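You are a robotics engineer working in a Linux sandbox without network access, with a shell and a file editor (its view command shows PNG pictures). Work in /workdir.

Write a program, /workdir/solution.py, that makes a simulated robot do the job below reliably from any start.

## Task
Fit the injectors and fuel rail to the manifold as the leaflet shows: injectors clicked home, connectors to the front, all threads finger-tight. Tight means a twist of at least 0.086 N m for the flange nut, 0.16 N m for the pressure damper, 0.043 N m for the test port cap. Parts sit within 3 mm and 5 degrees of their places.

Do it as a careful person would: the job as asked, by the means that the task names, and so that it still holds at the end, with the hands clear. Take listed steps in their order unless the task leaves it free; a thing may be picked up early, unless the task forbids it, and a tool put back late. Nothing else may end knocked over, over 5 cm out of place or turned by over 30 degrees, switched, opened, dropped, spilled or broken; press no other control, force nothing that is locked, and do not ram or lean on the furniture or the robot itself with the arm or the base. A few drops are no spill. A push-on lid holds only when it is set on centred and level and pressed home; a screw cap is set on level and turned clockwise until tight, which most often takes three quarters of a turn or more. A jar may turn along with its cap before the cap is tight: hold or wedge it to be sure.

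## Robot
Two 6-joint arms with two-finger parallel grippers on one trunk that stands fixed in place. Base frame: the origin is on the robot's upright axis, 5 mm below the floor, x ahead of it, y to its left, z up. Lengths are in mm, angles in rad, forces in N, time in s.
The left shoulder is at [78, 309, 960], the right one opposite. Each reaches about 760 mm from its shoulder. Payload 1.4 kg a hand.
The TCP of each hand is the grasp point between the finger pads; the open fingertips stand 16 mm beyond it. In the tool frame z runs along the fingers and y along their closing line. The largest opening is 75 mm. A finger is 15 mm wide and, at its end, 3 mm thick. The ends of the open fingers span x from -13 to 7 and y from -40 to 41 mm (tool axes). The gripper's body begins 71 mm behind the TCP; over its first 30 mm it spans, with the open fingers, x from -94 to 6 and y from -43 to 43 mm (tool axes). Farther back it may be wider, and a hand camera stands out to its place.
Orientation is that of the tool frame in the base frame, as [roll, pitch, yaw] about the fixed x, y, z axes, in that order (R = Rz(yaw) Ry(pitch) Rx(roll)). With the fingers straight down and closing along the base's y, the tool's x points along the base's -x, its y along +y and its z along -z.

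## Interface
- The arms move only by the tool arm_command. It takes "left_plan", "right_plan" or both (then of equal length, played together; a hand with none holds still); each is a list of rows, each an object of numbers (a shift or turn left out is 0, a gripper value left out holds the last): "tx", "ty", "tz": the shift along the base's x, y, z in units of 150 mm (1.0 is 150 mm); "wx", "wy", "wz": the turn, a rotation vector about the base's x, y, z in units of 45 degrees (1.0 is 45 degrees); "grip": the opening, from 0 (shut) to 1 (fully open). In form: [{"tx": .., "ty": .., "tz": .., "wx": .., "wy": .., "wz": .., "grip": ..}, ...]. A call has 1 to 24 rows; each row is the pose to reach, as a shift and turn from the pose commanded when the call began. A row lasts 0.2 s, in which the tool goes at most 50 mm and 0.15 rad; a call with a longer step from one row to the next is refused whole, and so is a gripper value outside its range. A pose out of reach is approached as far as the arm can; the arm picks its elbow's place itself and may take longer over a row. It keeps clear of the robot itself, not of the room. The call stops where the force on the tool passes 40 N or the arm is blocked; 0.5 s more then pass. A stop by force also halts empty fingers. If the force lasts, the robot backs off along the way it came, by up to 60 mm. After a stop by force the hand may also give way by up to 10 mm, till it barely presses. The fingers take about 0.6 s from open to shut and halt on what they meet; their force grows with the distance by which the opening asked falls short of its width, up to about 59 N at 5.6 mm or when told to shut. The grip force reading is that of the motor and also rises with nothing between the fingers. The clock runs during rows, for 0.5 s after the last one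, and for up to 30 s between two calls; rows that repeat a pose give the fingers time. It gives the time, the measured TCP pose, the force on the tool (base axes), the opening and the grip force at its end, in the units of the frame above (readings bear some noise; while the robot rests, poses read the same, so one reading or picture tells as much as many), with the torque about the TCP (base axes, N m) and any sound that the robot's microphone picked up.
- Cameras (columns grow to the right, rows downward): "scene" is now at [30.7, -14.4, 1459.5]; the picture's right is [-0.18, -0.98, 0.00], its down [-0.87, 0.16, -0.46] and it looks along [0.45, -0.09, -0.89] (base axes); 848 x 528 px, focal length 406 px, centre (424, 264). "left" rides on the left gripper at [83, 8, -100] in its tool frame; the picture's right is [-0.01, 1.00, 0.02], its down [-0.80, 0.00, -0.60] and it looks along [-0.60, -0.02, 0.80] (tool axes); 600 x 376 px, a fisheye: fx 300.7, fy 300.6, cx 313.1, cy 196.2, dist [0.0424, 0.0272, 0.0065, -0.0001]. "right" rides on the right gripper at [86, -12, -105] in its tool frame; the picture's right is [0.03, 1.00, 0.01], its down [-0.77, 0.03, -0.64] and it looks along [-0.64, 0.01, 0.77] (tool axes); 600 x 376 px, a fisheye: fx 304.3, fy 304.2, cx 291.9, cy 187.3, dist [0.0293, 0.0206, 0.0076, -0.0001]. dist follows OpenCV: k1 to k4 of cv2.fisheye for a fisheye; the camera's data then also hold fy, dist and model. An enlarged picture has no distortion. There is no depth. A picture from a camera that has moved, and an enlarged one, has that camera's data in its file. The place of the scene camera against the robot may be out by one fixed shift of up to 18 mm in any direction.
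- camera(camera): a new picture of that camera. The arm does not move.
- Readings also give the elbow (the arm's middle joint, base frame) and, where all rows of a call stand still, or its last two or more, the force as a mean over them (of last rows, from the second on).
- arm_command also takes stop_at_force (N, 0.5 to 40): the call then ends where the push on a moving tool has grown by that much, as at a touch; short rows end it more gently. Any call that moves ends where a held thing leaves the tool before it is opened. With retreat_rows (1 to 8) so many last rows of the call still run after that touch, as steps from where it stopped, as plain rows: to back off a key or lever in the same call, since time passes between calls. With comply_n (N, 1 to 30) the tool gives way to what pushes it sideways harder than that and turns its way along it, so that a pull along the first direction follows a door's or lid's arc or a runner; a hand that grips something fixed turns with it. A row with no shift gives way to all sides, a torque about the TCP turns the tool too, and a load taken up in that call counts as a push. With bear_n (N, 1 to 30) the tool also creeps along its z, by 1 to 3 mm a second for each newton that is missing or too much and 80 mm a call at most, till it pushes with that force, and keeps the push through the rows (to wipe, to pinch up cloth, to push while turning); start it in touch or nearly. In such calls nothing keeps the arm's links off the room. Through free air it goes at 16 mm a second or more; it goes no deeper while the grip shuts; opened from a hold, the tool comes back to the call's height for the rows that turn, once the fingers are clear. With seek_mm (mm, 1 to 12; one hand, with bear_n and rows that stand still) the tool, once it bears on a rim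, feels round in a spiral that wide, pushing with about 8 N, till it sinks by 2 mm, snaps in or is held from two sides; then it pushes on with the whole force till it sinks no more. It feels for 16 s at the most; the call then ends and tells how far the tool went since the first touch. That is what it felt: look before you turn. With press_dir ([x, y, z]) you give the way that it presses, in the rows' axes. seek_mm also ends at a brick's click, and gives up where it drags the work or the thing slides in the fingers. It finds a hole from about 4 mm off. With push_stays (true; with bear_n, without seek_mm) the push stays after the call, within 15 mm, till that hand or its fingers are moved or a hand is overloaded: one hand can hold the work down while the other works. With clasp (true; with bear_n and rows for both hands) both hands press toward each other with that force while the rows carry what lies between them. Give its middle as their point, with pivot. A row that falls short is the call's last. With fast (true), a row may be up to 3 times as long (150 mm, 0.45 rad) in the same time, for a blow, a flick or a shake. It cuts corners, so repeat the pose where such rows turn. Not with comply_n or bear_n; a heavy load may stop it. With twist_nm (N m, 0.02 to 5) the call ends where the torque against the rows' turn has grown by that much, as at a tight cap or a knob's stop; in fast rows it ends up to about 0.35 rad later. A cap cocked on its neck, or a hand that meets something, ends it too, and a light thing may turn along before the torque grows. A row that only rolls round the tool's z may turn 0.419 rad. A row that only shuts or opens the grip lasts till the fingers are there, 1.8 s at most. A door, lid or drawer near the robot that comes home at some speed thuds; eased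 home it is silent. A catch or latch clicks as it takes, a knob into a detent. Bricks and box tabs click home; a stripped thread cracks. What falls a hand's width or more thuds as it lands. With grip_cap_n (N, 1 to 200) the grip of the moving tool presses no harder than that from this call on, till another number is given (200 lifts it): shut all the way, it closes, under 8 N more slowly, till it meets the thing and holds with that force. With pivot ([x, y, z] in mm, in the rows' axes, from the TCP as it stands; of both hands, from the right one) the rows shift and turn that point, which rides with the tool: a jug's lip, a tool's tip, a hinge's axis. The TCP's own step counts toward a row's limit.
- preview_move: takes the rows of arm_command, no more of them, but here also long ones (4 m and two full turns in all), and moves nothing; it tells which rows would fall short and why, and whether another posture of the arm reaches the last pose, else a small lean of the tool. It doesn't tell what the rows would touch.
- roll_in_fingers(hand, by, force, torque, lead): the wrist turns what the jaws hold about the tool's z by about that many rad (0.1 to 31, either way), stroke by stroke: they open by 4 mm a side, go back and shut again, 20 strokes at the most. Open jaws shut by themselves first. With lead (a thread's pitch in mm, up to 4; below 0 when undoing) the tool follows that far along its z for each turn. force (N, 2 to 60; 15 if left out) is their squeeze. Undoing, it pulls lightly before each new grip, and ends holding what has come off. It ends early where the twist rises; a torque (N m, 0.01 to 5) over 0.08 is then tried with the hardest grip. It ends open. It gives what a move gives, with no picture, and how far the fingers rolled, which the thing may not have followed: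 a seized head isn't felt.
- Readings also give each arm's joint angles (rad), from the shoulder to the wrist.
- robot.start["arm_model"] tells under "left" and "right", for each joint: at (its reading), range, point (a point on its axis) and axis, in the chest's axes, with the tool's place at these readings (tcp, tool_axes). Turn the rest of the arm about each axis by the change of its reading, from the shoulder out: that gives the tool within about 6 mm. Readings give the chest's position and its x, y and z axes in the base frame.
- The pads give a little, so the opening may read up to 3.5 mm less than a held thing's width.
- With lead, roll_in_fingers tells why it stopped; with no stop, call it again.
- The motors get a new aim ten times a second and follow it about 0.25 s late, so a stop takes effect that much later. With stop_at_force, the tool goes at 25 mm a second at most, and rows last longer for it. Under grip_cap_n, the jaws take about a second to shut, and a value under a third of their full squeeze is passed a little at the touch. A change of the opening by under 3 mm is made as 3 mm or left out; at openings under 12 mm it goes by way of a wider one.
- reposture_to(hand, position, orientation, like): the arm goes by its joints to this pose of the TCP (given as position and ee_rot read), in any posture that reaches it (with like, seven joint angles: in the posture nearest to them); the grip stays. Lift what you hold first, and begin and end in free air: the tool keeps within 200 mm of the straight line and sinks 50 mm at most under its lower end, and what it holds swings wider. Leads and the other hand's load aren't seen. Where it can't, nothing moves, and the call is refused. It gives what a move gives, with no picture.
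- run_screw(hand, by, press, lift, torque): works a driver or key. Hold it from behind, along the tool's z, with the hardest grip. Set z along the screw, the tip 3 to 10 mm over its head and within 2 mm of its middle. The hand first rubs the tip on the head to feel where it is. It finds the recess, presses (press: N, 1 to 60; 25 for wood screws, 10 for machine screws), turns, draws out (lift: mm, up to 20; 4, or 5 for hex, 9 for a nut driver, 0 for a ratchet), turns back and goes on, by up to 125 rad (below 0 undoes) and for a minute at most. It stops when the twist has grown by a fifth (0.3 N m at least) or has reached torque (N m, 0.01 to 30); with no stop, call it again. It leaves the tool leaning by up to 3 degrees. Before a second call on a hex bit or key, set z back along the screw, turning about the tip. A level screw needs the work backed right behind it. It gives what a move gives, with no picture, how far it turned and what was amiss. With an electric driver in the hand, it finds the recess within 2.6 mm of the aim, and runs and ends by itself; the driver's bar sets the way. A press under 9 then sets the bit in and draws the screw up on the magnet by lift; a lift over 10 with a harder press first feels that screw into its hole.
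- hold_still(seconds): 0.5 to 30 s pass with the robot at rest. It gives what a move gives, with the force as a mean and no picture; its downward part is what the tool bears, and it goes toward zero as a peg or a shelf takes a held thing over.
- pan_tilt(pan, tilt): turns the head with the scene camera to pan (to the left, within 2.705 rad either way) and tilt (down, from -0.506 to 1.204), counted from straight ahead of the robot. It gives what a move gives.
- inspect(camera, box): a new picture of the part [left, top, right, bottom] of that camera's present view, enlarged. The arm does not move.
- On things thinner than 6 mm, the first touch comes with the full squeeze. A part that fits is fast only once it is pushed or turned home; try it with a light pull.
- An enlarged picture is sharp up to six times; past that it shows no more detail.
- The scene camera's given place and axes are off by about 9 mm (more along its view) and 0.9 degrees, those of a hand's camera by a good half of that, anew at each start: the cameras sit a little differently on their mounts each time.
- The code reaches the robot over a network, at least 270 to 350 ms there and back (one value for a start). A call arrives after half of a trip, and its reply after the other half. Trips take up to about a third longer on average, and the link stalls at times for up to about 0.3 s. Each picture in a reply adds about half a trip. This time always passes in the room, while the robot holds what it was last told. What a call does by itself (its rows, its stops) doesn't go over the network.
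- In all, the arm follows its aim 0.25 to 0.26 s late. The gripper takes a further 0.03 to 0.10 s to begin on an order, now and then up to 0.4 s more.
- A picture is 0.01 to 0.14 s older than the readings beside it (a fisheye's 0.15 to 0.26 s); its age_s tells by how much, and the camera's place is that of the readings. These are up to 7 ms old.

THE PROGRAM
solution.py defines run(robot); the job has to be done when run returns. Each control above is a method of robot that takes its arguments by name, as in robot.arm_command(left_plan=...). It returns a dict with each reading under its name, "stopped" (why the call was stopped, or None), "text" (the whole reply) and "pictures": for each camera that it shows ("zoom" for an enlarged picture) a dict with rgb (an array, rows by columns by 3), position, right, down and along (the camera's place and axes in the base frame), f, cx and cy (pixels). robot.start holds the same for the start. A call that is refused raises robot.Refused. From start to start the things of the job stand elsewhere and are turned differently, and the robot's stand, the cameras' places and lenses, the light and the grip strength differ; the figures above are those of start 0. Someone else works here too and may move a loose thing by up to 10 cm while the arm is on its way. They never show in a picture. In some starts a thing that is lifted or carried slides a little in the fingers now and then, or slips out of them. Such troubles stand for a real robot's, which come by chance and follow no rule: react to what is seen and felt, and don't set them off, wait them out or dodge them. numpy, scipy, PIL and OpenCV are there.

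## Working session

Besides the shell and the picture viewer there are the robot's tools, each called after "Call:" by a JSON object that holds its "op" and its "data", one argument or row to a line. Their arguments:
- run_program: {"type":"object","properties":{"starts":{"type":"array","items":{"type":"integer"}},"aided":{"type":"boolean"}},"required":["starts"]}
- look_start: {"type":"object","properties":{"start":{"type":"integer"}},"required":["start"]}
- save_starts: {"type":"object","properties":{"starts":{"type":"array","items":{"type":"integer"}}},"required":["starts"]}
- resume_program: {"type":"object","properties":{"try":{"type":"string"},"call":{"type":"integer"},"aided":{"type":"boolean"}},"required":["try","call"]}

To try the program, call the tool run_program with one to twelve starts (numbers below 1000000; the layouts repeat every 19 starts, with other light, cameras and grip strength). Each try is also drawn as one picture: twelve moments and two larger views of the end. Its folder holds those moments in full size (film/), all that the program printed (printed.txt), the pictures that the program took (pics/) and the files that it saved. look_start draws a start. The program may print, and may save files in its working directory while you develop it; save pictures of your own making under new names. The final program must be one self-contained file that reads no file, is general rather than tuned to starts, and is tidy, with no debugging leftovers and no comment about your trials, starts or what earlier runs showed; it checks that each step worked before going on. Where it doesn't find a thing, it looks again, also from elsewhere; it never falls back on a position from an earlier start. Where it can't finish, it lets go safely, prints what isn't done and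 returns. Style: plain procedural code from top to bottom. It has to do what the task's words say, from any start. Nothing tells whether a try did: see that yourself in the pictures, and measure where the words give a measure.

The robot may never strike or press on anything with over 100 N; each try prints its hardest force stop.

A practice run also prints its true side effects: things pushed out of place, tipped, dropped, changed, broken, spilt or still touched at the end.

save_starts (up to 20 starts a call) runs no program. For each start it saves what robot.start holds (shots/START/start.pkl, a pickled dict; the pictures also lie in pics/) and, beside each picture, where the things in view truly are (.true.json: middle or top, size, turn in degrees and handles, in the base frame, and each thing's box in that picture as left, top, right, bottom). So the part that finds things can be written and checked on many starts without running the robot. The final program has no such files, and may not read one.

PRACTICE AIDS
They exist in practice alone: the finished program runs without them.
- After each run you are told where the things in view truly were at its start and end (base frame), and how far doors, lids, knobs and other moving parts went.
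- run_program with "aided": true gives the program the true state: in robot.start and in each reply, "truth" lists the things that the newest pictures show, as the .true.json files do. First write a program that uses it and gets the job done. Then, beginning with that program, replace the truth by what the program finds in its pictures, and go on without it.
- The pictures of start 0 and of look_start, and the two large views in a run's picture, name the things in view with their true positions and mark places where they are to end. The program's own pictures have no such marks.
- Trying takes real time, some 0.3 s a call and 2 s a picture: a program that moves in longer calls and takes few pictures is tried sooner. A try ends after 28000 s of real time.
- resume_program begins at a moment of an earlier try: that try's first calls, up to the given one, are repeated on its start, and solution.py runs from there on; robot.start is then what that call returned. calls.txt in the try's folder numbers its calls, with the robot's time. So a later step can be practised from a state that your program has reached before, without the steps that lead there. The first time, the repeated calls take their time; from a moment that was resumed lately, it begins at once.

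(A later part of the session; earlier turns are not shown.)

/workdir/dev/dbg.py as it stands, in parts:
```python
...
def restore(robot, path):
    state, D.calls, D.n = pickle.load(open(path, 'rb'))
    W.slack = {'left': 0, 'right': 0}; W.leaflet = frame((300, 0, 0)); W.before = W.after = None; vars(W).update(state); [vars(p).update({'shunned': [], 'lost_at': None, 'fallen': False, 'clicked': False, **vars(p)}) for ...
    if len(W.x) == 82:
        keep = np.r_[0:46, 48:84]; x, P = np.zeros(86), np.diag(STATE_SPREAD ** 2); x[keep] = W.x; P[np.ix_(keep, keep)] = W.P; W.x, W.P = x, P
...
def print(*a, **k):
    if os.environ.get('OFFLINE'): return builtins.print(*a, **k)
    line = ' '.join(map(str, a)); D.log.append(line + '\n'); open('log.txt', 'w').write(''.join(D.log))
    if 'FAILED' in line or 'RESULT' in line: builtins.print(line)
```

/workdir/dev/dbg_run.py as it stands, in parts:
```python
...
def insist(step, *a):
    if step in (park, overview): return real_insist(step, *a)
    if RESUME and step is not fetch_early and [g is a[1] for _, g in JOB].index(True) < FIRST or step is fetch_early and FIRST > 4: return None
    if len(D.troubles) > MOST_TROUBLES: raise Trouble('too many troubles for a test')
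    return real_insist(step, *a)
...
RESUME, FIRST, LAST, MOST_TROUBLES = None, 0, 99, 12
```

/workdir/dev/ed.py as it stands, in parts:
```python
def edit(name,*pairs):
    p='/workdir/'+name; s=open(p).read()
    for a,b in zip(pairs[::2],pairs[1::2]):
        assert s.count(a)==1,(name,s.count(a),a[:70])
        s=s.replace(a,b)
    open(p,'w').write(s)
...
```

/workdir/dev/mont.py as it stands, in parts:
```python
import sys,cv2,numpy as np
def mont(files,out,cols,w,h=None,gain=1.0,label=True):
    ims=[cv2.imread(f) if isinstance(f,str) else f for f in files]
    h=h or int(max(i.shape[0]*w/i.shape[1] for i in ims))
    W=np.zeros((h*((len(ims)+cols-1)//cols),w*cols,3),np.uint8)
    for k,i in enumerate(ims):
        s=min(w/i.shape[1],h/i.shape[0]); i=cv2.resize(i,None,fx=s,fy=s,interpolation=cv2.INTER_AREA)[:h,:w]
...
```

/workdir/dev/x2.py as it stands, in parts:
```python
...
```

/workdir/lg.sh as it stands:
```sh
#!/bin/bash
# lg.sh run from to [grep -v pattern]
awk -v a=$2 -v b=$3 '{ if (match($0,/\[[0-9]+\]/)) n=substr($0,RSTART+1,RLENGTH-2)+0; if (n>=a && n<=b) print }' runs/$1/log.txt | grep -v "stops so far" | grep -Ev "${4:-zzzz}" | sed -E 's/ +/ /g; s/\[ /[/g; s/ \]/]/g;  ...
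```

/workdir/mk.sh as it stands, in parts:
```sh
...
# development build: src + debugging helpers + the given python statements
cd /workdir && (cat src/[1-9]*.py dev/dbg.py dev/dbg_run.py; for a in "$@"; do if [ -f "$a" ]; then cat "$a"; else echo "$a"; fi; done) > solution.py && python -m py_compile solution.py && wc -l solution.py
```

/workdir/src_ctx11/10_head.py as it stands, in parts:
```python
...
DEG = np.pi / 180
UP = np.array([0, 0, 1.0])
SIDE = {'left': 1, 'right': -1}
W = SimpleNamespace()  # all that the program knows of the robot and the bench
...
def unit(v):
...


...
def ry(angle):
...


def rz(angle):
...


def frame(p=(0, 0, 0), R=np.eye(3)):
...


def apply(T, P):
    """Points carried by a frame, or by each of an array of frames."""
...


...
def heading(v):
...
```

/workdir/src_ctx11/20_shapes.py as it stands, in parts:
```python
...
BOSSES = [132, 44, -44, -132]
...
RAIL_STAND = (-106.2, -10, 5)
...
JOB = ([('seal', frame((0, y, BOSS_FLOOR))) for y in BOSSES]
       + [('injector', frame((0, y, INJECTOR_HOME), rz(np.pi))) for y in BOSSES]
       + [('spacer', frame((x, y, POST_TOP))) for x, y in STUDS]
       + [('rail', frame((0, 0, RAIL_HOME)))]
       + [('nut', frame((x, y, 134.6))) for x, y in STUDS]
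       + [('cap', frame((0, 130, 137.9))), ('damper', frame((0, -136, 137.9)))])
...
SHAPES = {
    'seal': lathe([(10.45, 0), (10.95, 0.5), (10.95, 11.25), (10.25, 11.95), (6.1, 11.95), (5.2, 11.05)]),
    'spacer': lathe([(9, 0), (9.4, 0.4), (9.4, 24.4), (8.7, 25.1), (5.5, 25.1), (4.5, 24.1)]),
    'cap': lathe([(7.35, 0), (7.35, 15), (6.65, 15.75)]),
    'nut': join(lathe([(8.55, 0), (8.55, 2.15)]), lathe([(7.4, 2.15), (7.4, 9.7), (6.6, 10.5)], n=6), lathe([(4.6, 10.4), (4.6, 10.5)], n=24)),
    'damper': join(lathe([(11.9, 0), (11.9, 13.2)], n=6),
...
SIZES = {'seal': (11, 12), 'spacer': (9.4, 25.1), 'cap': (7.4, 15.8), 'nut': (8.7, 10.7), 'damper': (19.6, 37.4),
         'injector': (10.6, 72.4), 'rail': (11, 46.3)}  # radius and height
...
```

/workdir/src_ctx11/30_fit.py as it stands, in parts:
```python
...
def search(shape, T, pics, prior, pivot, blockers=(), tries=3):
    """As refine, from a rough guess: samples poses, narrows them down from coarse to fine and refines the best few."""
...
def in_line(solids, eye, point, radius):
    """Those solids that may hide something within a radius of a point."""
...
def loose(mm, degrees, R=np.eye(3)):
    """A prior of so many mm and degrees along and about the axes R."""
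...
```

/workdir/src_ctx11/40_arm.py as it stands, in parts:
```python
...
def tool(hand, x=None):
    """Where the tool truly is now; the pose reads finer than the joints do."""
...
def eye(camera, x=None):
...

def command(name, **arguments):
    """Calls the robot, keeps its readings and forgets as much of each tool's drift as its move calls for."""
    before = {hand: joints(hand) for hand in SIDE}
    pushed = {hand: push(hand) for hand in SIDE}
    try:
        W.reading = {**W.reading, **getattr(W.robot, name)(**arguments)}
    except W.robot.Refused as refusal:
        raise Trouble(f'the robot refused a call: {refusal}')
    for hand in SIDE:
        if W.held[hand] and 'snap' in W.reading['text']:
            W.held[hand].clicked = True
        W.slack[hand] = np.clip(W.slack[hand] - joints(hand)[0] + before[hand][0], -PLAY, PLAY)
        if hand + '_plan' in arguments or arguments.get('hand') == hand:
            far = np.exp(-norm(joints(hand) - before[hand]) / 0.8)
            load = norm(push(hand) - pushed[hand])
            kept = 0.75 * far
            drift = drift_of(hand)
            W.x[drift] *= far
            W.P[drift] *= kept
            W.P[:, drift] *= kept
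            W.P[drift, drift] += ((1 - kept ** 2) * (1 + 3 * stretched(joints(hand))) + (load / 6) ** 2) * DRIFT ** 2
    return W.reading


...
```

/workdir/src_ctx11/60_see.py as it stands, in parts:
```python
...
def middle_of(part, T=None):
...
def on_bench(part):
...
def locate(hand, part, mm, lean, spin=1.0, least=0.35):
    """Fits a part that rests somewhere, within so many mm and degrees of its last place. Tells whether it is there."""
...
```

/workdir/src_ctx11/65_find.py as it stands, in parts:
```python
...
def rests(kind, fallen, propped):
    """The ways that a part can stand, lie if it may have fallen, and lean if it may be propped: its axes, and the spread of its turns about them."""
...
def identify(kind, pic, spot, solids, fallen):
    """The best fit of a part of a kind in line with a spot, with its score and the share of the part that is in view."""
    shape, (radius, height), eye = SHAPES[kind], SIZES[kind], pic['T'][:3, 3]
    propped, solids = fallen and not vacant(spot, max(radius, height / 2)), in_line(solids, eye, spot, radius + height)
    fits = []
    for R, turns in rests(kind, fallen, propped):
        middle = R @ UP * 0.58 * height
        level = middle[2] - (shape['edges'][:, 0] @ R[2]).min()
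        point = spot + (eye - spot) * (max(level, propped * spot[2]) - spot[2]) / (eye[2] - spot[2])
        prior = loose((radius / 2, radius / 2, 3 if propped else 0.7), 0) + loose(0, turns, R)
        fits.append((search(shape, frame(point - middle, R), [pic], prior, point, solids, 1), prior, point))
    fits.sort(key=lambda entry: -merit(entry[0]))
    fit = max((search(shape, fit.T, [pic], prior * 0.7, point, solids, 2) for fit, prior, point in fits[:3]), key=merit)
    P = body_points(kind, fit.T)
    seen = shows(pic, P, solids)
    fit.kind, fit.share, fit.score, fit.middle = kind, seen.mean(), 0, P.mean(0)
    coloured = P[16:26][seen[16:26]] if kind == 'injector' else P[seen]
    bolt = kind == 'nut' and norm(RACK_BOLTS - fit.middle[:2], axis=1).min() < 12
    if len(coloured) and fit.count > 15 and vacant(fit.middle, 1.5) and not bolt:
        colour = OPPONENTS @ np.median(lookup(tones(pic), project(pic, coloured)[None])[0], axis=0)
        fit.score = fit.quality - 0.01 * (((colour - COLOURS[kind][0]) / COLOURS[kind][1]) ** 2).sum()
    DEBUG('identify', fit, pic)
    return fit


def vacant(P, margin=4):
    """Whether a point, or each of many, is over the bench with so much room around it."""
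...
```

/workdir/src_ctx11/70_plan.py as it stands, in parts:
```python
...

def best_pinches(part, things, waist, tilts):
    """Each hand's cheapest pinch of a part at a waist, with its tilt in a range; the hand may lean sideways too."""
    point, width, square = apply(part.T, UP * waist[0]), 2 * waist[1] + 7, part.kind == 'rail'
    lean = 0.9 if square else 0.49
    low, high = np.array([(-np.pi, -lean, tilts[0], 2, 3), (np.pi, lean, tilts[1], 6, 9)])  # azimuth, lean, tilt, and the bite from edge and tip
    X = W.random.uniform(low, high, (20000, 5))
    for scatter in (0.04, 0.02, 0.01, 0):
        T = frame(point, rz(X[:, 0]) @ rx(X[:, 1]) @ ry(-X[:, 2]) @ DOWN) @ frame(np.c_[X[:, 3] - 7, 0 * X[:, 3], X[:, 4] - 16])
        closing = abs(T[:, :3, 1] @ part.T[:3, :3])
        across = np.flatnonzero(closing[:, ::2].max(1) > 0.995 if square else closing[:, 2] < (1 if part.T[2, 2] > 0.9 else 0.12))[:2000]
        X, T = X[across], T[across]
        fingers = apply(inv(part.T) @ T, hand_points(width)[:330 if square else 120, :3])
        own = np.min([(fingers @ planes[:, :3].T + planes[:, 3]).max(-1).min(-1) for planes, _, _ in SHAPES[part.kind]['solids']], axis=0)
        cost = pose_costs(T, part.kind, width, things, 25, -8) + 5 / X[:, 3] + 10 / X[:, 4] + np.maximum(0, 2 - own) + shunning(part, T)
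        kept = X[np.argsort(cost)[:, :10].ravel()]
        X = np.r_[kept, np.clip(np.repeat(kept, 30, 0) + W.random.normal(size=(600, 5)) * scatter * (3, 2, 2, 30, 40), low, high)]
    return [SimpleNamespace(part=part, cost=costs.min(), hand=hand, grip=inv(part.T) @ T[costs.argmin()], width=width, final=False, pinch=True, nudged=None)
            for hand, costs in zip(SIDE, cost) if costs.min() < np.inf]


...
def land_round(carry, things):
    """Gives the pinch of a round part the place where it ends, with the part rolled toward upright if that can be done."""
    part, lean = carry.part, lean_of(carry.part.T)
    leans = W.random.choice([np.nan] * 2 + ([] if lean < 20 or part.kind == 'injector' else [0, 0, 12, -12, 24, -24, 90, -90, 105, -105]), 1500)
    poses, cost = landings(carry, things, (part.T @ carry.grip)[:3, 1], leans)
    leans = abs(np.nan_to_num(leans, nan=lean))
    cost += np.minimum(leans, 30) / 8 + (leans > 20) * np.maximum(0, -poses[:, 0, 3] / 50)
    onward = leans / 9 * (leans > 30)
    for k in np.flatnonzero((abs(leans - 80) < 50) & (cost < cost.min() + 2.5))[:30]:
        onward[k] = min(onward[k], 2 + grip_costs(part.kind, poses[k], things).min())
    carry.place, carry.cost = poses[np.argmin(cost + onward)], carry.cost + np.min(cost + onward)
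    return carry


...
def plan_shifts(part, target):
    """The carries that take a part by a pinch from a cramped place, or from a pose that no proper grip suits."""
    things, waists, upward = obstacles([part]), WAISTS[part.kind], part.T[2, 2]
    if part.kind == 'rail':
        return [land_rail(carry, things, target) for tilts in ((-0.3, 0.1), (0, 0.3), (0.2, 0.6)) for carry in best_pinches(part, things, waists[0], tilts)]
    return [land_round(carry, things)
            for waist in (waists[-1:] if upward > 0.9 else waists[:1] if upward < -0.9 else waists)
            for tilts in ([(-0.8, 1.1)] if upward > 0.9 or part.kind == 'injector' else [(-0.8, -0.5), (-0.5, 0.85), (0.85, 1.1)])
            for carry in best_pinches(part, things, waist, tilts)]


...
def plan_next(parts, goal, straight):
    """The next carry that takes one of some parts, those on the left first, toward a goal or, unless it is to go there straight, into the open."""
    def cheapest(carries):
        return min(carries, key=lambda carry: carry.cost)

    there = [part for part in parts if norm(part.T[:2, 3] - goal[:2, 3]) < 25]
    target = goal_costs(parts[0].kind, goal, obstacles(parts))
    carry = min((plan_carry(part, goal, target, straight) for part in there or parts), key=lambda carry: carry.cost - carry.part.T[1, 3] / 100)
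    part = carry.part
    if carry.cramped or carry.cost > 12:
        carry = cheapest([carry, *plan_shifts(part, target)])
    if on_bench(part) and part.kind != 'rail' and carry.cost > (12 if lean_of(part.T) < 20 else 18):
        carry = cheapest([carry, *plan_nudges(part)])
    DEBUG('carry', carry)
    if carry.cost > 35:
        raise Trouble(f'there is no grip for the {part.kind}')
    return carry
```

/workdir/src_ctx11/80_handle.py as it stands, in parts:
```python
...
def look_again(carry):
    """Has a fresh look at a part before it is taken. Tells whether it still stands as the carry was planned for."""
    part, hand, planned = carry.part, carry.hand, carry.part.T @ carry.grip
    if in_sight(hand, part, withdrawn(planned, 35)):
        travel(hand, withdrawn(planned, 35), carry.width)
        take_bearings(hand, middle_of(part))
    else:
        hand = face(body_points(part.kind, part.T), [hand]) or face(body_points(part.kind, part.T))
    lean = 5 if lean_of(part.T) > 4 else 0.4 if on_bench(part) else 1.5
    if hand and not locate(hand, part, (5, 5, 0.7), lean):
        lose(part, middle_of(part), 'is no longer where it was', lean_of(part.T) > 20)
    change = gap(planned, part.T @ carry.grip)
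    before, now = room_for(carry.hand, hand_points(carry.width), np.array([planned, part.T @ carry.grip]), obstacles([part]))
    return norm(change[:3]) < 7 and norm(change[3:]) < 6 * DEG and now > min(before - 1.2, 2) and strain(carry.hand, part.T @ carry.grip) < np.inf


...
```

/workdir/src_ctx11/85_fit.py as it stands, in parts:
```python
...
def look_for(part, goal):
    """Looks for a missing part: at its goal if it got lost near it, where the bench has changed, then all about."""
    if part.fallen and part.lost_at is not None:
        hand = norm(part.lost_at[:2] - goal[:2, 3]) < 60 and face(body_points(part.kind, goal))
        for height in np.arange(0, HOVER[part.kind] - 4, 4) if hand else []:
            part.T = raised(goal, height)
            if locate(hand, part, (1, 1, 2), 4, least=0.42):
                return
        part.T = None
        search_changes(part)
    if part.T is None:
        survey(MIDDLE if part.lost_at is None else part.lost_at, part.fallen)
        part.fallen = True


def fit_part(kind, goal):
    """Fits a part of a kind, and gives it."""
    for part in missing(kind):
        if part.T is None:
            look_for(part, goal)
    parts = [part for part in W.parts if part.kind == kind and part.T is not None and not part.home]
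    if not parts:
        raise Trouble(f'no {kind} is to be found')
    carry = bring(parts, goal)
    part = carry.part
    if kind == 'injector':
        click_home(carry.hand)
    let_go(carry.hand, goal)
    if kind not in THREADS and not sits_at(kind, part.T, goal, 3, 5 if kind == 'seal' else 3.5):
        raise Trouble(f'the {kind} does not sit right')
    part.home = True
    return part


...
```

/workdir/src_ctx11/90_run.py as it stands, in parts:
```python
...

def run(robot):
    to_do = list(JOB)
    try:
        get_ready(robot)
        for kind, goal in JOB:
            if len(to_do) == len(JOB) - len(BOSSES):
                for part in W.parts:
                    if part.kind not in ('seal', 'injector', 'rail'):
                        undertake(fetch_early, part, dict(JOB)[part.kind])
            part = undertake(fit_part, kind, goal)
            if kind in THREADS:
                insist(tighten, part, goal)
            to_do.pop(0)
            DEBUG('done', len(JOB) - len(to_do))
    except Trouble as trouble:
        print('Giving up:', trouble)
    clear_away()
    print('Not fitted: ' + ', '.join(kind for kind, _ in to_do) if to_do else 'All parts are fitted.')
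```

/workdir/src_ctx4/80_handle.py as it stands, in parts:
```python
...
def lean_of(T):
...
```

```bash
cd /workdir && cat > /tmp/e.py <<'EOF'
exec(open('/workdir/dev/ed.py').read())
edit('src/65_find.py',
'''    for R, turns in rests(kind, fallen, propped):
        middle = R @ UP * 0.58 * height
        level = middle[2] - (shape['edges'][:, 0] @ R[2]).min()
        point = spot + (eye - spot) * (max(level, propped * spot[2]) - spot[2]) / (eye[2] - spot[2])
        prior = loose((radius / 2, radius / 2, 3 if propped else 0.7), 0) + loose(0, turns, R)
        fits.append((search(shape, frame(point - middle, R), [pic], prior, point, solids, 1), prior, point))
''','''    for propped in {False, cramped}:
        for R, turns in rests(kind, fallen, propped):
            middle = R @ UP * 0.58 * height
            level = middle[2] - (shape['edges'][:, 0] @ R[2]).min()
            point = spot + sight[:3] * (max(level, propped * spot[2]) - spot[2]) / sight[2]
            prior = loose((radius / 2, radius / 2, 2 if propped else 0.7), 0) + loose(0, turns, R) + propped * height / 10 * np.outer(sight, sight)
            fits.append((search(shape, frame(point - middle, R), [pic], prior, point, solids, 1), prior, point))
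''',
'''    propped, solids = fallen and not vacant(spot, max(radius, height / 2)), in_line(solids, eye, spot, radius + height)
    fits = []
''','''    cramped, sight = fallen and not vacant(spot, max(radius, height / 2)), np.r_[unit(eye - spot), 0, 0, 0]
    fits, solids = [], in_line(solids, eye, spot - sight[:3] * spot[2] / sight[2], radius + height)
''')
edit('src/70_plan.py',
'''def best_pinches(part, things, waist, tilts):
    """Each hand's cheapest pinch of a part at a waist, with its tilt in a range; the hand may lean sideways too."""
''','''def best_pinches(part, things, waist, tilts, endwise=False):
    """Each hand's cheapest pinch of a part across a waist or by its ends, with its tilt in a range; the hand may lean sideways too."""
''',
'''        across = np.flatnonzero(closing[:, ::2].max(1) > 0.995 if square else closing[:, 2] < (1 if part.T[2, 2] > 0.9 else 0.12))[:2000]
        X, T = X[across], T[across]
''','''        suited = closing[:, ::2].max(1) > 0.995 if square else closing[:, 2] > 0.99 if endwise else closing[:, 2] < (1 if part.T[2, 2] > 0.9 else 0.12)
        X, T = X[suited][:2000], T[suited][:2000]
''',
'''    return [land_round(carry, things)
            for waist in (waists[-1:] if upward > 0.9 else waists[:1] if upward < -0.9 else waists)
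            for tilts in ([(-0.8, 1.1)] if upward > 0.9 or part.kind == 'injector' else [(-0.8, -0.5), (-0.5, 0.85), (0.85, 1.1)])
            for carry in best_pinches(part, things, waist, tilts)]
''','''    pinches = [carry for waist in (waists[-1:] if upward > 0.9 else waists[:1] if upward < -0.9 else waists)
               for tilts in ([(-0.8, 1.1)] if upward > 0.9 or part.kind == 'injector' else [(-0.8, -0.5), (-0.5, 0.85), (0.85, 1.1)])
               for carry in best_pinches(part, things, waist, tilts)]
    if abs(upward) < 0.4 and part.kind != 'injector':
        pinches += best_pinches(part, things, [SIZES[part.kind][1] / 2] * 2, (-0.8, 1.1), True)
    return [land_round(carry, things) for carry in pinches]
''',
'''    leans = W.random.choice([np.nan] * 2 + ([] if lean < 20 or part.kind == 'injector' else [0, 0, 12, -12, 24, -24, 90, -90, 105, -105]), 1500)
''','''    rolls = lean > 20 and part.kind != 'injector' and abs(carry.grip[2, 1]) < 0.9
    leans = W.random.choice([np.nan] * 2 + ([0, 0, 12, -12, 24, -24, 90, -90, 105, -105] if rolls else []), 1500)
''',
'carry.cost > 35','carry.cost > 27')
edit('src/80_handle.py',
'''    lean = 5 if lean_of(part.T) > 4 else 0.4 if on_bench(part) else 1.5
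    if hand and not locate(hand, part, (5, 5, 0.7), lean):
''','''    lean = 5 if lean_of(part.T) > 4 else 0.4 if on_bench(part) else 1.5
    if hand and not locate(hand, part, (5, 5, 0.7 if on_bench(part) or lean_of(part.T) < 20 else 2.5), lean):
''')
EOF
python /tmp/e.py; cat dev/dbg.py | head -90; ls runs/055_start177 | grep ck_; ./lg.sh 055_start177 0 2000 "glide|learn|hover|held|tell|bear|press|feel" | grep -n "XDROP" 
```

```text
# ---------------------------------------------------------------- development only
import pickle, time, os
np.set_printoptions(precision=2, suppress=True, linewidth=200)
D = SimpleNamespace(seen={}, n=0, calls=0, pics=[], t0=time.time())
VERBOSE, DEADLINE = False, 2700
def deg(x): return np.r_[x[:3], np.degrees(x[3:])]
def overlay(name, pic, shape, solids=()):
    im = np.ascontiguousarray(np.clip(pic['rgb'][:, :, ::-1] * 1.4, 0, 255).astype(np.uint8))
    P = outline(shape, pic, solids, 5)[0]
    if len(P):
        for u, v in project(pic, P): im[int(round(v)), int(round(u))] = (0, 255, 0)
    D.n += 1
    cv2.imwrite(f'o{D.n:03d}_{name}.jpg', im, [cv2.IMWRITE_JPEG_QUALITY, 92])
def truth_of(part, T=None):
    """nearest true thing of that kind, in my bench frame corrected by the true one"""
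    if getattr(D, 'M', None) is None: return ''
    T = part.T if T is None else T
    ts = [(apply(inv(D.M), t['centre']), t) for t in getattr(D, 'truth', []) if KINDS.get(t['name']) == part.kind]
    if not ts: return ''
    p, t = min(ts, key=lambda e: norm(e[0] - middle_of(part, T)))
    return f"TRUE {p[:2]} foot {t['foot_top_z'][0] - D.M[2, 3]:.0f} yaw {wrap(t['yaw'] - heading(D.M[:3, 0]) / DEG, 360):.0f}"
def DEBUG(what, fit, *a):
    if what == 'learn':
        if norm(fit.x) > 4.5 or not a[1] or VERBOSE: print(f'  [{D.calls}] learn q={fit.quality:.2f} n={fit.count} |x|={norm(fit.x):.1f}', deg(untwist(fit.T, a[0])), 'sd', np.sqrt(np.diag(fit.spread))[:3], '' if a[1] else 'REJECTED')
    elif what == 'locate':
        overlay('locate_' + a[0].kind, a[1], moved(SHAPES[a[0].kind], fit.T))
        print(f'  [{D.calls}] locate {a[0].kind} o{D.n} q={fit.quality:.2f} n={fit.count}', deg(gap(a[0].T, fit.T)), fit.T[:3, 3])
        if a[0].kind == 'rail':
            h = min(SIDE, key=lambda h: norm(eye(h)[:3, 3] - a[1]['T'][:3, 3]))
            f = refine(FITTINGS, fit.T, [a[1]], loose(0.5, 0.2), middle_of(a[0]), blockers(h, a[0]) + MANIFOLD['solids']); say(f'FITTINGS {f.quality:.2f} {f.count} whole {fit.quality:.2f}', fit.T[:3, 3])
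    elif what == 'held':
        hand = [h for h in SIDE if W.held[h] is a[0]][0]
        overlay('held_' + a[0].kind, a[1], moved(a[2], fit.T))
        print(f'  [{D.calls}] held {a[0].kind} o{D.n} q={a[3][0].quality:.2f}/{a[3][1].quality:.2f} n={fit.count}', deg(gap(a[0].in_hand, inv(tool(hand)) @ fit.T)), 'w', opening(hand), 'SLID' if fit is a[3][1] else '')
    elif what == 'identify':
        if fit.score > 0.3:
            if not os.environ.get('OFFLINE'): overlay('identify_' + fit.kind, a[0], moved(SHAPES[fit.kind], fit.T))
            print(f'  [{D.calls}] identify {fit.kind} o{D.n} score={fit.score:.2f} q={fit.quality:.2f} share={fit.share:.2f}', fit.T[:3, 3], 'axis', fit.T[:3, 2])
    elif what == 'glide':
        if norm(push(fit)) > 10: say('  glide force', push(fit), 'short', deg(gap(tool(fit), a[0])), 'q', joints(fit))
    elif what == 'feel': say('FEEL', round(a[0], 2), 'dF', round(a[1], 1), 'at', tool(fit)[:2, 3])
    elif what == 'tell': tell(fit, a[0])
    elif what == 'hover': say('hover err', deg(fit))
    elif what == 'check': say('CHECK', fit.kind, fit.T[:3, 3], 'tilt', np.degrees(fit.T[:2, 2]), 'yaw', round(np.degrees(heading(fit.T[:3, 0])), 1), truth_of(fit))
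    elif what == 'carry':
        T0, T1 = fit.part.T @ fit.grip, fit.place @ fit.grip
        say('PLAN', fit.part.kind, fit.part.T[:3, 3], '->', fit.place[:3, 3], fit.hand, f'cost {fit.cost:.2f} width {fit.width} tilts {180 - lean_of(T0):.0f} {180 - lean_of(T1):.0f} az {heading(T0[:3, 1]) / DEG - 90:.0f} {heading(T1[:3, 1]) / DEG - 90:.0f}', 'NUDGE' if fit.nudged else 'final' if fit.final else 'SHIFT' if fit.pinch else 'RELAY', 'real', round(time.time() - D.t0))
    elif what == 'trouble':
        import traceback; say('TROUBLE', fit, [f'{f.name}:{f.lineno}' for f in traceback.extract_tb(fit.__traceback__)][1:]); D.troubles.append(f'{D.calls}: {fit}')
D.troubles = []
def say(*a): print(f'[{D.calls}]', *a)
class Counting:
    def __init__(self, robot): self.robot, self.start, self.Refused = robot, robot.start, getattr(robot, 'Refused', KeyError)
    def __getattr__(self, name):
        def call(**k):
            D.calls += 1
            if time.time() - D.t0 > DEADLINE and name == 'arm_command': raise TimeoutError()
            r = getattr(self.robot, name)(**k)
            if 'truth' in r:
                D.truth = r['truth']
                for t in D.truth: D.seen[t['name'], tuple(np.round(t['centre']))] = t
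            if r.get('stopped'): say('stopped:', r['stopped'])
            extra = [l for l in r['text'].split('\n') if 'out of reach' in l or not l.startswith(('time', 'left', 'right', 'chest', 'head', 'truth', 'pictures', 'stopped', 'stops so far'))]
            extra = [l for l in extra if l.strip()]
            if extra and name not in ('camera', 'inspect'): say('  text:', ' | '.join(extra)[:400])
            return r
        return call
def checkpoint(name):
    state = {k: v for k, v in vars(W).items() if k != 'robot'}
    state['true_M'] = getattr(D, 'M', None); state['lenses'] = {c: {k: v for k, v in p.items() if isinstance(k, str) and k != 'tones'} for c, p in W.lenses.items()}
    pickle.dump((state, D.calls, D.n), open(f'ck_{name}.pkl', 'wb')); say('CHECKPOINT', name, 'real', round(time.time() - D.t0))
def restore(robot, path):
    state, D.calls, D.n = pickle.load(open(path, 'rb'))
    W.slack = {'left': 0, 'right': 0}; W.leaflet = frame((300, 0, 0)); W.before = W.after = None; vars(W).update(state); [vars(p).update({'shunned': [], 'lost_at': None, 'fallen': False, 'clicked': False, **vars(p)}) for p in getattr(W, 'parts', [])]; W.robot = Counting(robot); D.M = state.get('true_M')
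    if len(W.x) == 82:
        keep = np.r_[0:46, 48:84]; x, P = np.zeros(86), np.diag(STATE_SPREAD ** 2); x[keep] = W.x; P[np.ix_(keep, keep)] = W.P; W.x, W.P = x, P
def tell(hand, label=''):
    r = W.reading; T = tool(hand)
    say(label, 'pad', apply(T, PAD), 'F', bench()[:3, :3].T @ r[hand + '_ft_force'], 'tq', np.array(r[hand + '_ft_torque']), 'w', opening(hand), 'g', r[hand + '_grip_force'],
        *(['part', (T @ W.held[hand].in_hand)[:3, 3], 'axis', np.degrees((T @ W.held[hand].in_hand)[:2, 2])] if W.held[hand] else []))
KINDS = {'injector seal': 'seal', 'rail spacer': 'spacer', 'flange nut': 'nut', 'test port cap': 'cap', 'pressure damper': 'damper', 'orange injector': 'injector', 'fuel rail': 'rail'}
def true_bench(truth):
    rail = [t for t in truth if t['name'] == 'fuel rail'][0]
    A = rz(np.radians(rail['yaw'] + 90)); O = np.array(rail['centre'], float); O[2] = rail['foot_top_z'][0] - 5
    return frame(O + A @ [86.6, -5.2, 0], A)
def true_parts(truth, M):
    parts = []
    for t in truth:
        if t['name'] in KINDS:
            kind = KINDS[t['name']]; p = apply(inv(M), t['centre']); yaw = np.radians(t['yaw']) - heading(M[:3, 0])
ck_00.pkl
ck_01.pkl
ck_02.pkl
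ck_03.pkl
ck_04.pkl
ck_05.pkl
ck_06.pkl
ck_07.pkl
ck_08.pkl
ck_09.pkl
ck_d01.pkl
ck_d02.pkl
ck_d03.pkl
ck_end.pkl
57:[145] XDROP 1 seal 6/16 [-0. -175. 117.]
94:[281] XDROP 2 injector 5/17 [22. 152. 172.]
145:[474] XDROP 3 spacer 6/8 [40. -90. 175.]
```

```bash
cd /workdir && ./lg.sh 055_start177 474 2000 "glide|learn|hover|held|tell|bear|press|feel" | grep -E "PLAN|identify|locate" | head -12; cat > /tmp/t.py <<'EOF'
exec(open('/workdir/dev/lib.py').read())
def DEBUG(*a): pass
restore(SimpleNamespace(start=None),'/workdir/runs/055_start177/ck_end.pkl')
for p in W.parts:
    if p.kind=='spacer' and not p.home:
        print(p.T)
        if p.T is None: continue
        goal=JOB[9][1]
        t0=time.time()
        for c in plan_shifts(p,None): print(c.hand,round(c.cost,1),c.width,c.grip[2,1].round(2), round(lean_of(c.place)))
        print(time.time()-t0)
EOF
python /tmp/t.py; sed -i 's/^def arm_solids.*//; s/W.before=d\[.before.\]; kind/W.before=d["before"]; W.after={**d["after"],"robot":[]}; kind/; s/changed_spots(kind,d\[.after.\])/changed_spots(kind)/' dev/r2.py; (python dev/r2.py 0 > /tmp/r0.txt 2>&1 &  python dev/r2.py 1 > /tmp/r1.txt 2>&1; wait); cat /tmp/r0.txt /tmp/r1.txt | grep "|" | cut -c1-220
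```

```text
 [479] locate spacer o81 q=0.1 n=329 [-0.2 0.3 -0.4 2.5 -0.8 -0.] [37.7 -87.6 102.9]
 [480] locate spacer o82 q=0.2 n=341 [-0.2 0.2 -1.4 2.5 -0.8 -0.] [37.8 -87.7 105.9]
 [481] locate spacer o83 q=0.1 n=349 [-0.3 -0.0 0.8 2.6 -1.1 0.] [37.7 -88.0 112.2]
 [482] locate spacer o84 q=0.1 n=354 [0.5 -0.2 0.8 2.4 3.2 0.] [38.5 -88.2 116.2]
 [483] locate spacer o85 q=0.1 n=379 [0.4 -0.2 0.9 2.5 3.7 -0.] [38.4 -88.2 120.3]
 [484] locate spacer o86 q=0.2 n=366 [0.8 -0.4 -0.9 2. 2.4 0.] [38.8 -88.4 122.4]
 [485] locate spacer o87 q=0.1 n=354 [0.5 -0.2 -1.5 2.6 2.6 -0.] [38.5 -88.2 125.8]
 [486] locate spacer o88 q=0.1 n=348 [0.2 -0.4 -1.7 2.2 2.6 -0.] [38.2 -88.4 129.7]
 [487] locate spacer o89 q=0.1 n=349 [0.1 0.0 -0.1 3.9 3.5 -0.] [38.1 -87.9 135.2]
 [488] locate spacer o90 q=0.1 n=347 [0.4 -0.1 -1.8 3.8 2.9 0.] [38.4 -88.1 137.5]
 [489] locate spacer o91 q=0.1 n=353 [0.0 -0.5 -0.0 4.6 1.1 -0.] [38.0 -88.5 143.3]
 [500] identify spacer o92 score=0.4 q=0.4 share=1.0 [19.7 -68. 28.5] axis [-0.2 -0.9 -0.0]
[[  0.45   0.84  -0.31  20.86]
 [ -0.15  -0.27  -0.95 -67.74]
 [ -0.88   0.48   0.01  27.29]
 [  0.     0.     0.     1.  ]]
right 43.6 25.8 -0.1 89
right 50.3 25.8 -0.12 105
right 60.1 25.8 -0.0 12
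right 37.8 25.8 0.09 89
right 58.0 25.8 0.03 2
right 49.5 32.1 -0.99 89
16.350565671920776
101/1 injector n=2 true [37 1 28] tilt 90 rank 0 err [-12 -1 -1] | s 0.38 sh 0.9 [-1 -1 0] 90 27s | s 0.43 sh 0.8 [-1 0 -4] 93 24s
104/2 spacer n=2 true [ 69 -80 18] tilt 90 rank 1 err [ 2 4 -2] | s 0.58 sh 0.8 [ 1 -3 -2] 90 4s | s 0.44 sh 1.0 [ 0 -1 2] 88 3s
105/2 spacer n=1 true [ 78 -186  17] tilt 91 rank 0 err [-8 5 -2] | s 0.57 sh 1.0 [ 0 0 -1] 90 3s | s 0.57 sh 1.0 [ 0 0 -1] 90 4s
97/1 injector n=3 true [41 12 28] tilt 90 rank 0 err [ 7 -4 0] | s 0.39 sh 1.0 [ 4 -1 -4] 88 23s | s 0.38 sh 0.9 [ 5 -1 -5] 87 27s
99/6 cap n=2 true [ 1 158 27] tilt 180 rank 0 err [-5 -4 -2] | s 0.65 sh 1.0 [ 2 0 -1] 180 3s | s 0.62 sh 1.0 [3 1 2] 180 3s
101/2 spacer n=2 true [ 96 -11 86] tilt 0 rank 0 err [-4 1 -5] | s 0.72 sh 1.0 [ 0 -1 1] 1 4s | s 0.71 sh 1.0 [-1 -2 2] 0 4s
102/4 cap n=2 true [ -8 116 142] tilt 1 rank 1 err [-2 1 -2] | s 0.55 sh 1.0 [ 1 0 -1] 2 4s | s 0.57 sh 1.0 [1 1 0] 1 3s
102/6 nut n=2 true [ 66 -176  13] tilt 0 rank 1 err [-10  0 -2] | s 0.51 sh 1.0 [-2 1 1] 0 4s | s 0.45 sh 1.0 [-2 1 3] 0 4s
103/1 injector n=1 true [ -3 -124  78] tilt 0 rank 0 err [-12  1 34] | s 0.16 sh 1.0 [-4 13 29] 7 22s
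103/7 nut n=2 true [ 23 -128  52] tilt 61 rank 0 err [-2 3 1] | s 0.44 sh 0.9 [-1 1 1] 59 4s | s 0.53 sh 0.8 [-1 1 -1] 60 4s
104/1 injector n=2 true [27 16 36] tilt 90 rank 0 err [-7 3 -9] | s 0.53 sh 1.0 [ 0 0 -2] 90 22s | s 0.39 sh 1.0 [ 0 2 -3] 90 24s
97/8 nut n=1 true [ 11 -78 24] tilt 0 rank 0 err [-2 4 -1] | s 0.61 sh 1.0 [0 0 0] 1 5s | s 0.54 sh 1.0 [-1 0 1] 2 4s
98/4 damper n=3 true [ 28 -59 72] tilt 112 rank 2 err [-6 -6 -8] | s 0.75 sh 0.7 [ 3 1 -2] 112 8s | s 0.68 sh 0.9 [ 2 1 -1] 113 6s
```

```bash
cd /workdir && cat > dev/u1.py <<'EOF'
exec(open('/workdir/dev/lib.py').read())
def DEBUG(*a): pass
rnd=np.random.default_rng(int(sys.argv[1]))
for trial in range(22):
    n=int(rnd.integers(19)); restore(SimpleNamespace(start=None),f'/workdir/data/cal{n}.pkl'); W.hands=list(SIDE); W.random=np.random.default_rng(0)
    k=int(rnd.choice([1,3,8,9,11,12,13,14])); kind=JOB[k][0]
    W.parts=[SimpleNamespace(kind=a,T=T,shunned=[],home=True) for a,T in JOB[:k]]+([SimpleNamespace(kind='rail',T=frame(RAIL_STAND),shunned=[],home=False)] if k<10 else [])
    r,h=SIZES[kind]
    while True:
        x,y=rnd.uniform(-60,90),rnd.uniform(-170,170); R=rz(rnd.uniform(0,6.3))@ry(np.pi/2)
        z=19 if abs(x-20)<38 else 8 if x>-31 else 0
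        T=frame(np.array([x,y,z+r+.5])-R[:,2]*h/2,R)
        if np.all(vacant(apply(T,SHAPES[kind]['edges'][:,0]),-0.5)): break
    p=SimpleNamespace(kind=kind,T=T,shunned=[],home=False); W.parts.append(p)
    cs=plan_shifts(p,None)
    a=min([c.cost for c in cs if abs(c.grip[2,1])<.9]+[99]); b=min([c.cost for c in cs if abs(c.grip[2,1])>.9]+[99])
    print(n,kind,middle_of(p).round(),round(heading(R[:,2])/DEG),f'{a:.0f} {b:.0f}','GAIN' if b<a-3 and a>15 else '',flush=True)
EOF
(timeout 550 python dev/u1.py 0 > /tmp/r0.txt 2>&1 & timeout 550 python dev/u1.py 1 > /tmp/r1.txt 2>&1; wait); cat /tmp/r0.txt /tmp/r1.txt | sed -E 's/ +/ /g'
```

```text
16 nut [49. 15. 28.] -22 41 99 
5 cap [-60. 122. 8.] 12 13 13 
14 nut [-15. -26. 28.] 10 35 99 
0 seal [ -2. 169. 30.] -6 11 10 
7 nut [-40. 75. 9.] -170 7 62 
7 spacer [ 74. -93. 18.] -135 99 99 
0 seal [ 71. -150. 20.] 121 44 99 
10 seal [ 8. 101. 30.] 83 12 12 
14 seal [ 1. -103. 30.] 33 19 11 GAIN
11 nut [ 81. -46. 17.] 38 99 99 
9 nut [ 79. -20. 17.] -15 99 50 GAIN
3 spacer [ 82. -14. 18.] -86 44 99 
7 spacer [ 85. -165. 18.] -48 12 18 
1 damper [-58. 88. 20.] -175 5 11 
17 damper [-50. 116. 20.] 24 12 11 
12 spacer [ 76. -155. 18.] -63 16 99 
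15 spacer [-48. 52. 10.] 99 13 30 
18 nut [ 82. -127. 17.] -48 99 99 
7 seal [ -13. -108. 30.] -42 10 15 
5 cap [ 40. 156. 27.] -26 41 18 GAIN
18 nut [ 69. -86. 17.] 51 99 99 
1 nut [77. 21. 17.] -151 99 99 
8 nut [ 83. -121. 17.] -18 99 99 
4 spacer [-15. -16. 29.] 48 14 11 
7 spacer [-29. -81. 18.] -89 17 13 GAIN
1 spacer [ 13. 163. 29.] -13 13 11 
1 nut [ 21. -76. 28.] 58 99 99 
6 damper [-54. 10. 20.] 166 5 15 
6 seal [17. 86. 30.] 53 14 11 
10 cap [ 68. 123. 16.] -44 99 99 
5 spacer [ 74. -26. 18.] -147 99 99 
16 seal [73. 55. 20.] 89 99 99 
12 cap [-28. 113. 16.] 23 23 99 
14 cap [ 44. -109. 27.] 143 99 99 
9 seal [ 22. -103. 30.] 0 20 42 
1 seal [ 27. 160. 30.] -80 10 13 
2 cap [43. 0. 27.] 28 19 34 
1 spacer [ -1. -91. 29.] -56 18 99 
11 spacer [-57. -2. 10.] -9 10 11 
14 spacer [ 76. -164. 18.] 110 10 28 
8 damper [-45. 82. 20.] -125 5 10 
1 nut [-55. -24. 9.] -113 13 11 
3 seal [ -2. -163. 30.] 30 12 9 
3 seal [ 2. -12. 30.] -41 10 10 
```

```bash
cd /workdir && grep -h -o "heard[^|]*" runs/05[1-5]*/log.txt runs/04[5-9]*/log.txt | sed -E 's/[0-9.]+//g' | sort | uniq -c; grep -l "pop" runs/*/log.txt; grep -n "pop" runs/055_start175/log.txt | cut -c1-100; n=$(grep "pop" runs/055_start175/log.txt | head -1 | sed -E 's/^\[([0-9]+)\].*/\1/'); ./lg.sh 055_start175 $((n-14)) $((n+3)) | cut -c1-170; grep END runs/055_start175/log.txt | sed -E 's/ +/ /g'
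```

```text
      1 heard: pop
    124 heard: snap
     15 heard: thud
      1 heard: thud, thud, thud, thud
runs/055_start175/log.txt
299:[657]   text: heard: pop
 [647] identify spacer o106 score=0.6 q=0.6 share=1.0 [14.6 -131.1 55.2] axis [0.8 -0.0 0.4]
[647] PLAN spacer [14.6 -131.1 55.2] -> [57.0 -290.5 8.0] right cost 16.8 width 25.8 tilts 51 51 az -0 80 SHIFT real 1555
 [650] locate spacer o107 q=0.5 n=270 [0.1 0.5 0.4 -0.3 3.0 1.2] [14.7 -130.6 55.6]
[656] shut pad [19.9 -131.4 53.1] F [-0.9 -0.1 1.1] w 18.5 g 25.9
[657] text: heard: pop
[736] END seal [-0.72 44.21 48.76] TRUE [-1.26 43.7 ] foot 48 yaw 19
[736] END seal [ -0.07 -131.26 48.39] TRUE [ -0.19 -132.31] foot 48 yaw -136
[736] END seal [ 0.27 -44.61 48.68] TRUE [ 0.28 -44.29] foot 48 yaw -19
[736] END seal [ -0.45 131.81 48.39] TRUE [ -0.79 131.72] foot 48 yaw -67
[736] END injector [ -0.08 132.6 40.88] TRUE [ -9.79 131.56] foot 40 yaw -90
[736] END injector [ 1.39 44.16 40.21] TRUE [-9.26 43.56] foot 40 yaw -88
[736] END injector [ 0.18 -43.29 40.21] TRUE [ -8.72 -44.45] foot 40 yaw -89
[736] END injector [ 0.84 -131.79 40.96] TRUE [ -8.72 -44.45] foot 40 yaw -89
[736] END spacer [ 38.32 89.04 103.37] TRUE [37.97 88.39] foot 104 yaw -41
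[736] END spacer [ 37.96 -87.74 103.18] TRUE [ 39.04 -87.62] foot 104 yaw -149
```

View /workdir/runs/055_start175/s_end.jpg

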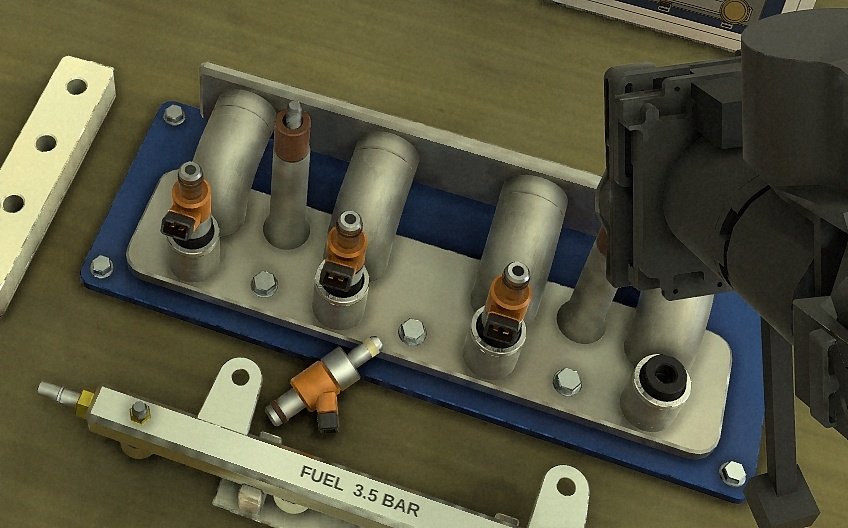

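```bash
cd /workdir && cat > /tmp/e.py <<'EOF'
exec(open('/workdir/dev/ed.py').read())
edit('src/40_arm.py',
'''def command(name, **arguments):
''','''def heed_sounds(hand):
    """A snap tells that the held injector is home; a pop, that the fitted one next to the hand has been pulled out."""
    held, fitted = W.held[hand], [part for part in W.parts if part.kind == 'injector' and part.home]
    if held and held.kind == 'injector':
        held.clicked |= 'snap' in W.reading['text']
    elif fitted and 'pop' in W.reading['text']:
        part = min(fitted, key=lambda part: norm(part.T[:3, 3] - tool(hand)[:3, 3]))
        part.home, part.T, part.lost_at, part.fallen = False, None, part.T[:3, 3], True


def command(name, **arguments):
''',
'''        if W.held[hand] and 'snap' in W.reading['text']:
            W.held[hand].clicked = True
''','',
'''        if hand + '_plan' in arguments or arguments.get('hand') == hand:
''','''        if hand + '_plan' in arguments:
            heed_sounds(hand)
''')
edit('src/85_fit.py',
'''            if locate(hand, part, (1, 1, 2), 4, least=0.42):
''','''            if locate(hand, part, (1, 1, 2), 4, least=0.42) and part.T[2, 3] > goal[2, 3] - 3:
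''',
'''    part.home = True
    return part
''','''    return part
''')
edit('src/90_run.py',
'''def run(robot):
    to_do = list(JOB)
''','''def to_do():
    """The steps of the job whose parts are not home."""
    return [(kind, goal) for kind, goal in JOB if not any(part.home and part.kind == kind and norm((part.T - goal)[:2, 3]) < 20 for part in W.parts)]


def run(robot):
''',
'''        for kind, goal in JOB:
            if len(to_do) == len(JOB) - len(BOSSES):
''','''        while to_do():
            kind, goal = to_do()[0]
            if len(to_do()) == len(JOB) - len(BOSSES):
''',
'''            to_do.pop(0)
            DEBUG('done', len(JOB) - len(to_do))
''','''            part.home = True
            DEBUG('done', len(JOB) - len(to_do()))
''',
'''for kind, _ in to_do) if to_do else''','''for kind, _ in to_do()) if to_do() else''')
edit('dev/dbg_run.py',
'''    if RESUME and step is not fetch_early and [g is a[1] for _, g in JOB].index(True) < FIRST or step is fetch_early and FIRST > 4: return None
''','')
EOF
python /tmp/e.py; grep -n "hand=" src/*.py | head; cat src/90_run.py | tail -28; ./mk.sh "DEADLINE=6000" "DROPS={'nut':0.45,'cap':0.6,'damper':0.6,'rail':0.3}" "MOST_TROUBLES=20" dev/x2.py
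```

```text
src/70_plan.py:77:    return SimpleNamespace(part=part, cost=total.min(), hand=list(SIDE)[hand], grip=grips(part.kind)[hold, tilt, azimuth],
src/70_plan.py:153:    return [SimpleNamespace(part=part, cost=costs.min(), hand=hand, grip=inv(part.T) @ T[costs.argmin()], width=width, final=False, pinch=True, nudged=None)
            insist(park, hand)
        except Trouble:
            print(f'The {hand} arm could not be folded away.')


def to_do():
    """The steps of the job whose parts are not home."""
    return [(kind, goal) for kind, goal in JOB if not any(part.home and part.kind == kind and norm((part.T - goal)[:2, 3]) < 20 for part in W.parts)]


def run(robot):
    try:
        get_ready(robot)
        while to_do():
            kind, goal = to_do()[0]
            if len(to_do()) == len(JOB) - len(BOSSES):
                for part in W.parts:
                    if part.kind not in ('seal', 'injector', 'rail'):
                        undertake(fetch_early, part, dict(JOB)[part.kind])
            part = undertake(fit_part, kind, goal)
            if kind in THREADS:
                insist(tighten, part, goal)
            part.home = True
            DEBUG('done', len(JOB) - len(to_do()))
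    except Trouble as trouble:
        print('Giving up:', trouble)
    clear_away()
    print('Not fitted: ' + ', '.join(kind for kind, _ in to_do()) if to_do() else 'All parts are fitted.')
2316 solution.py
```

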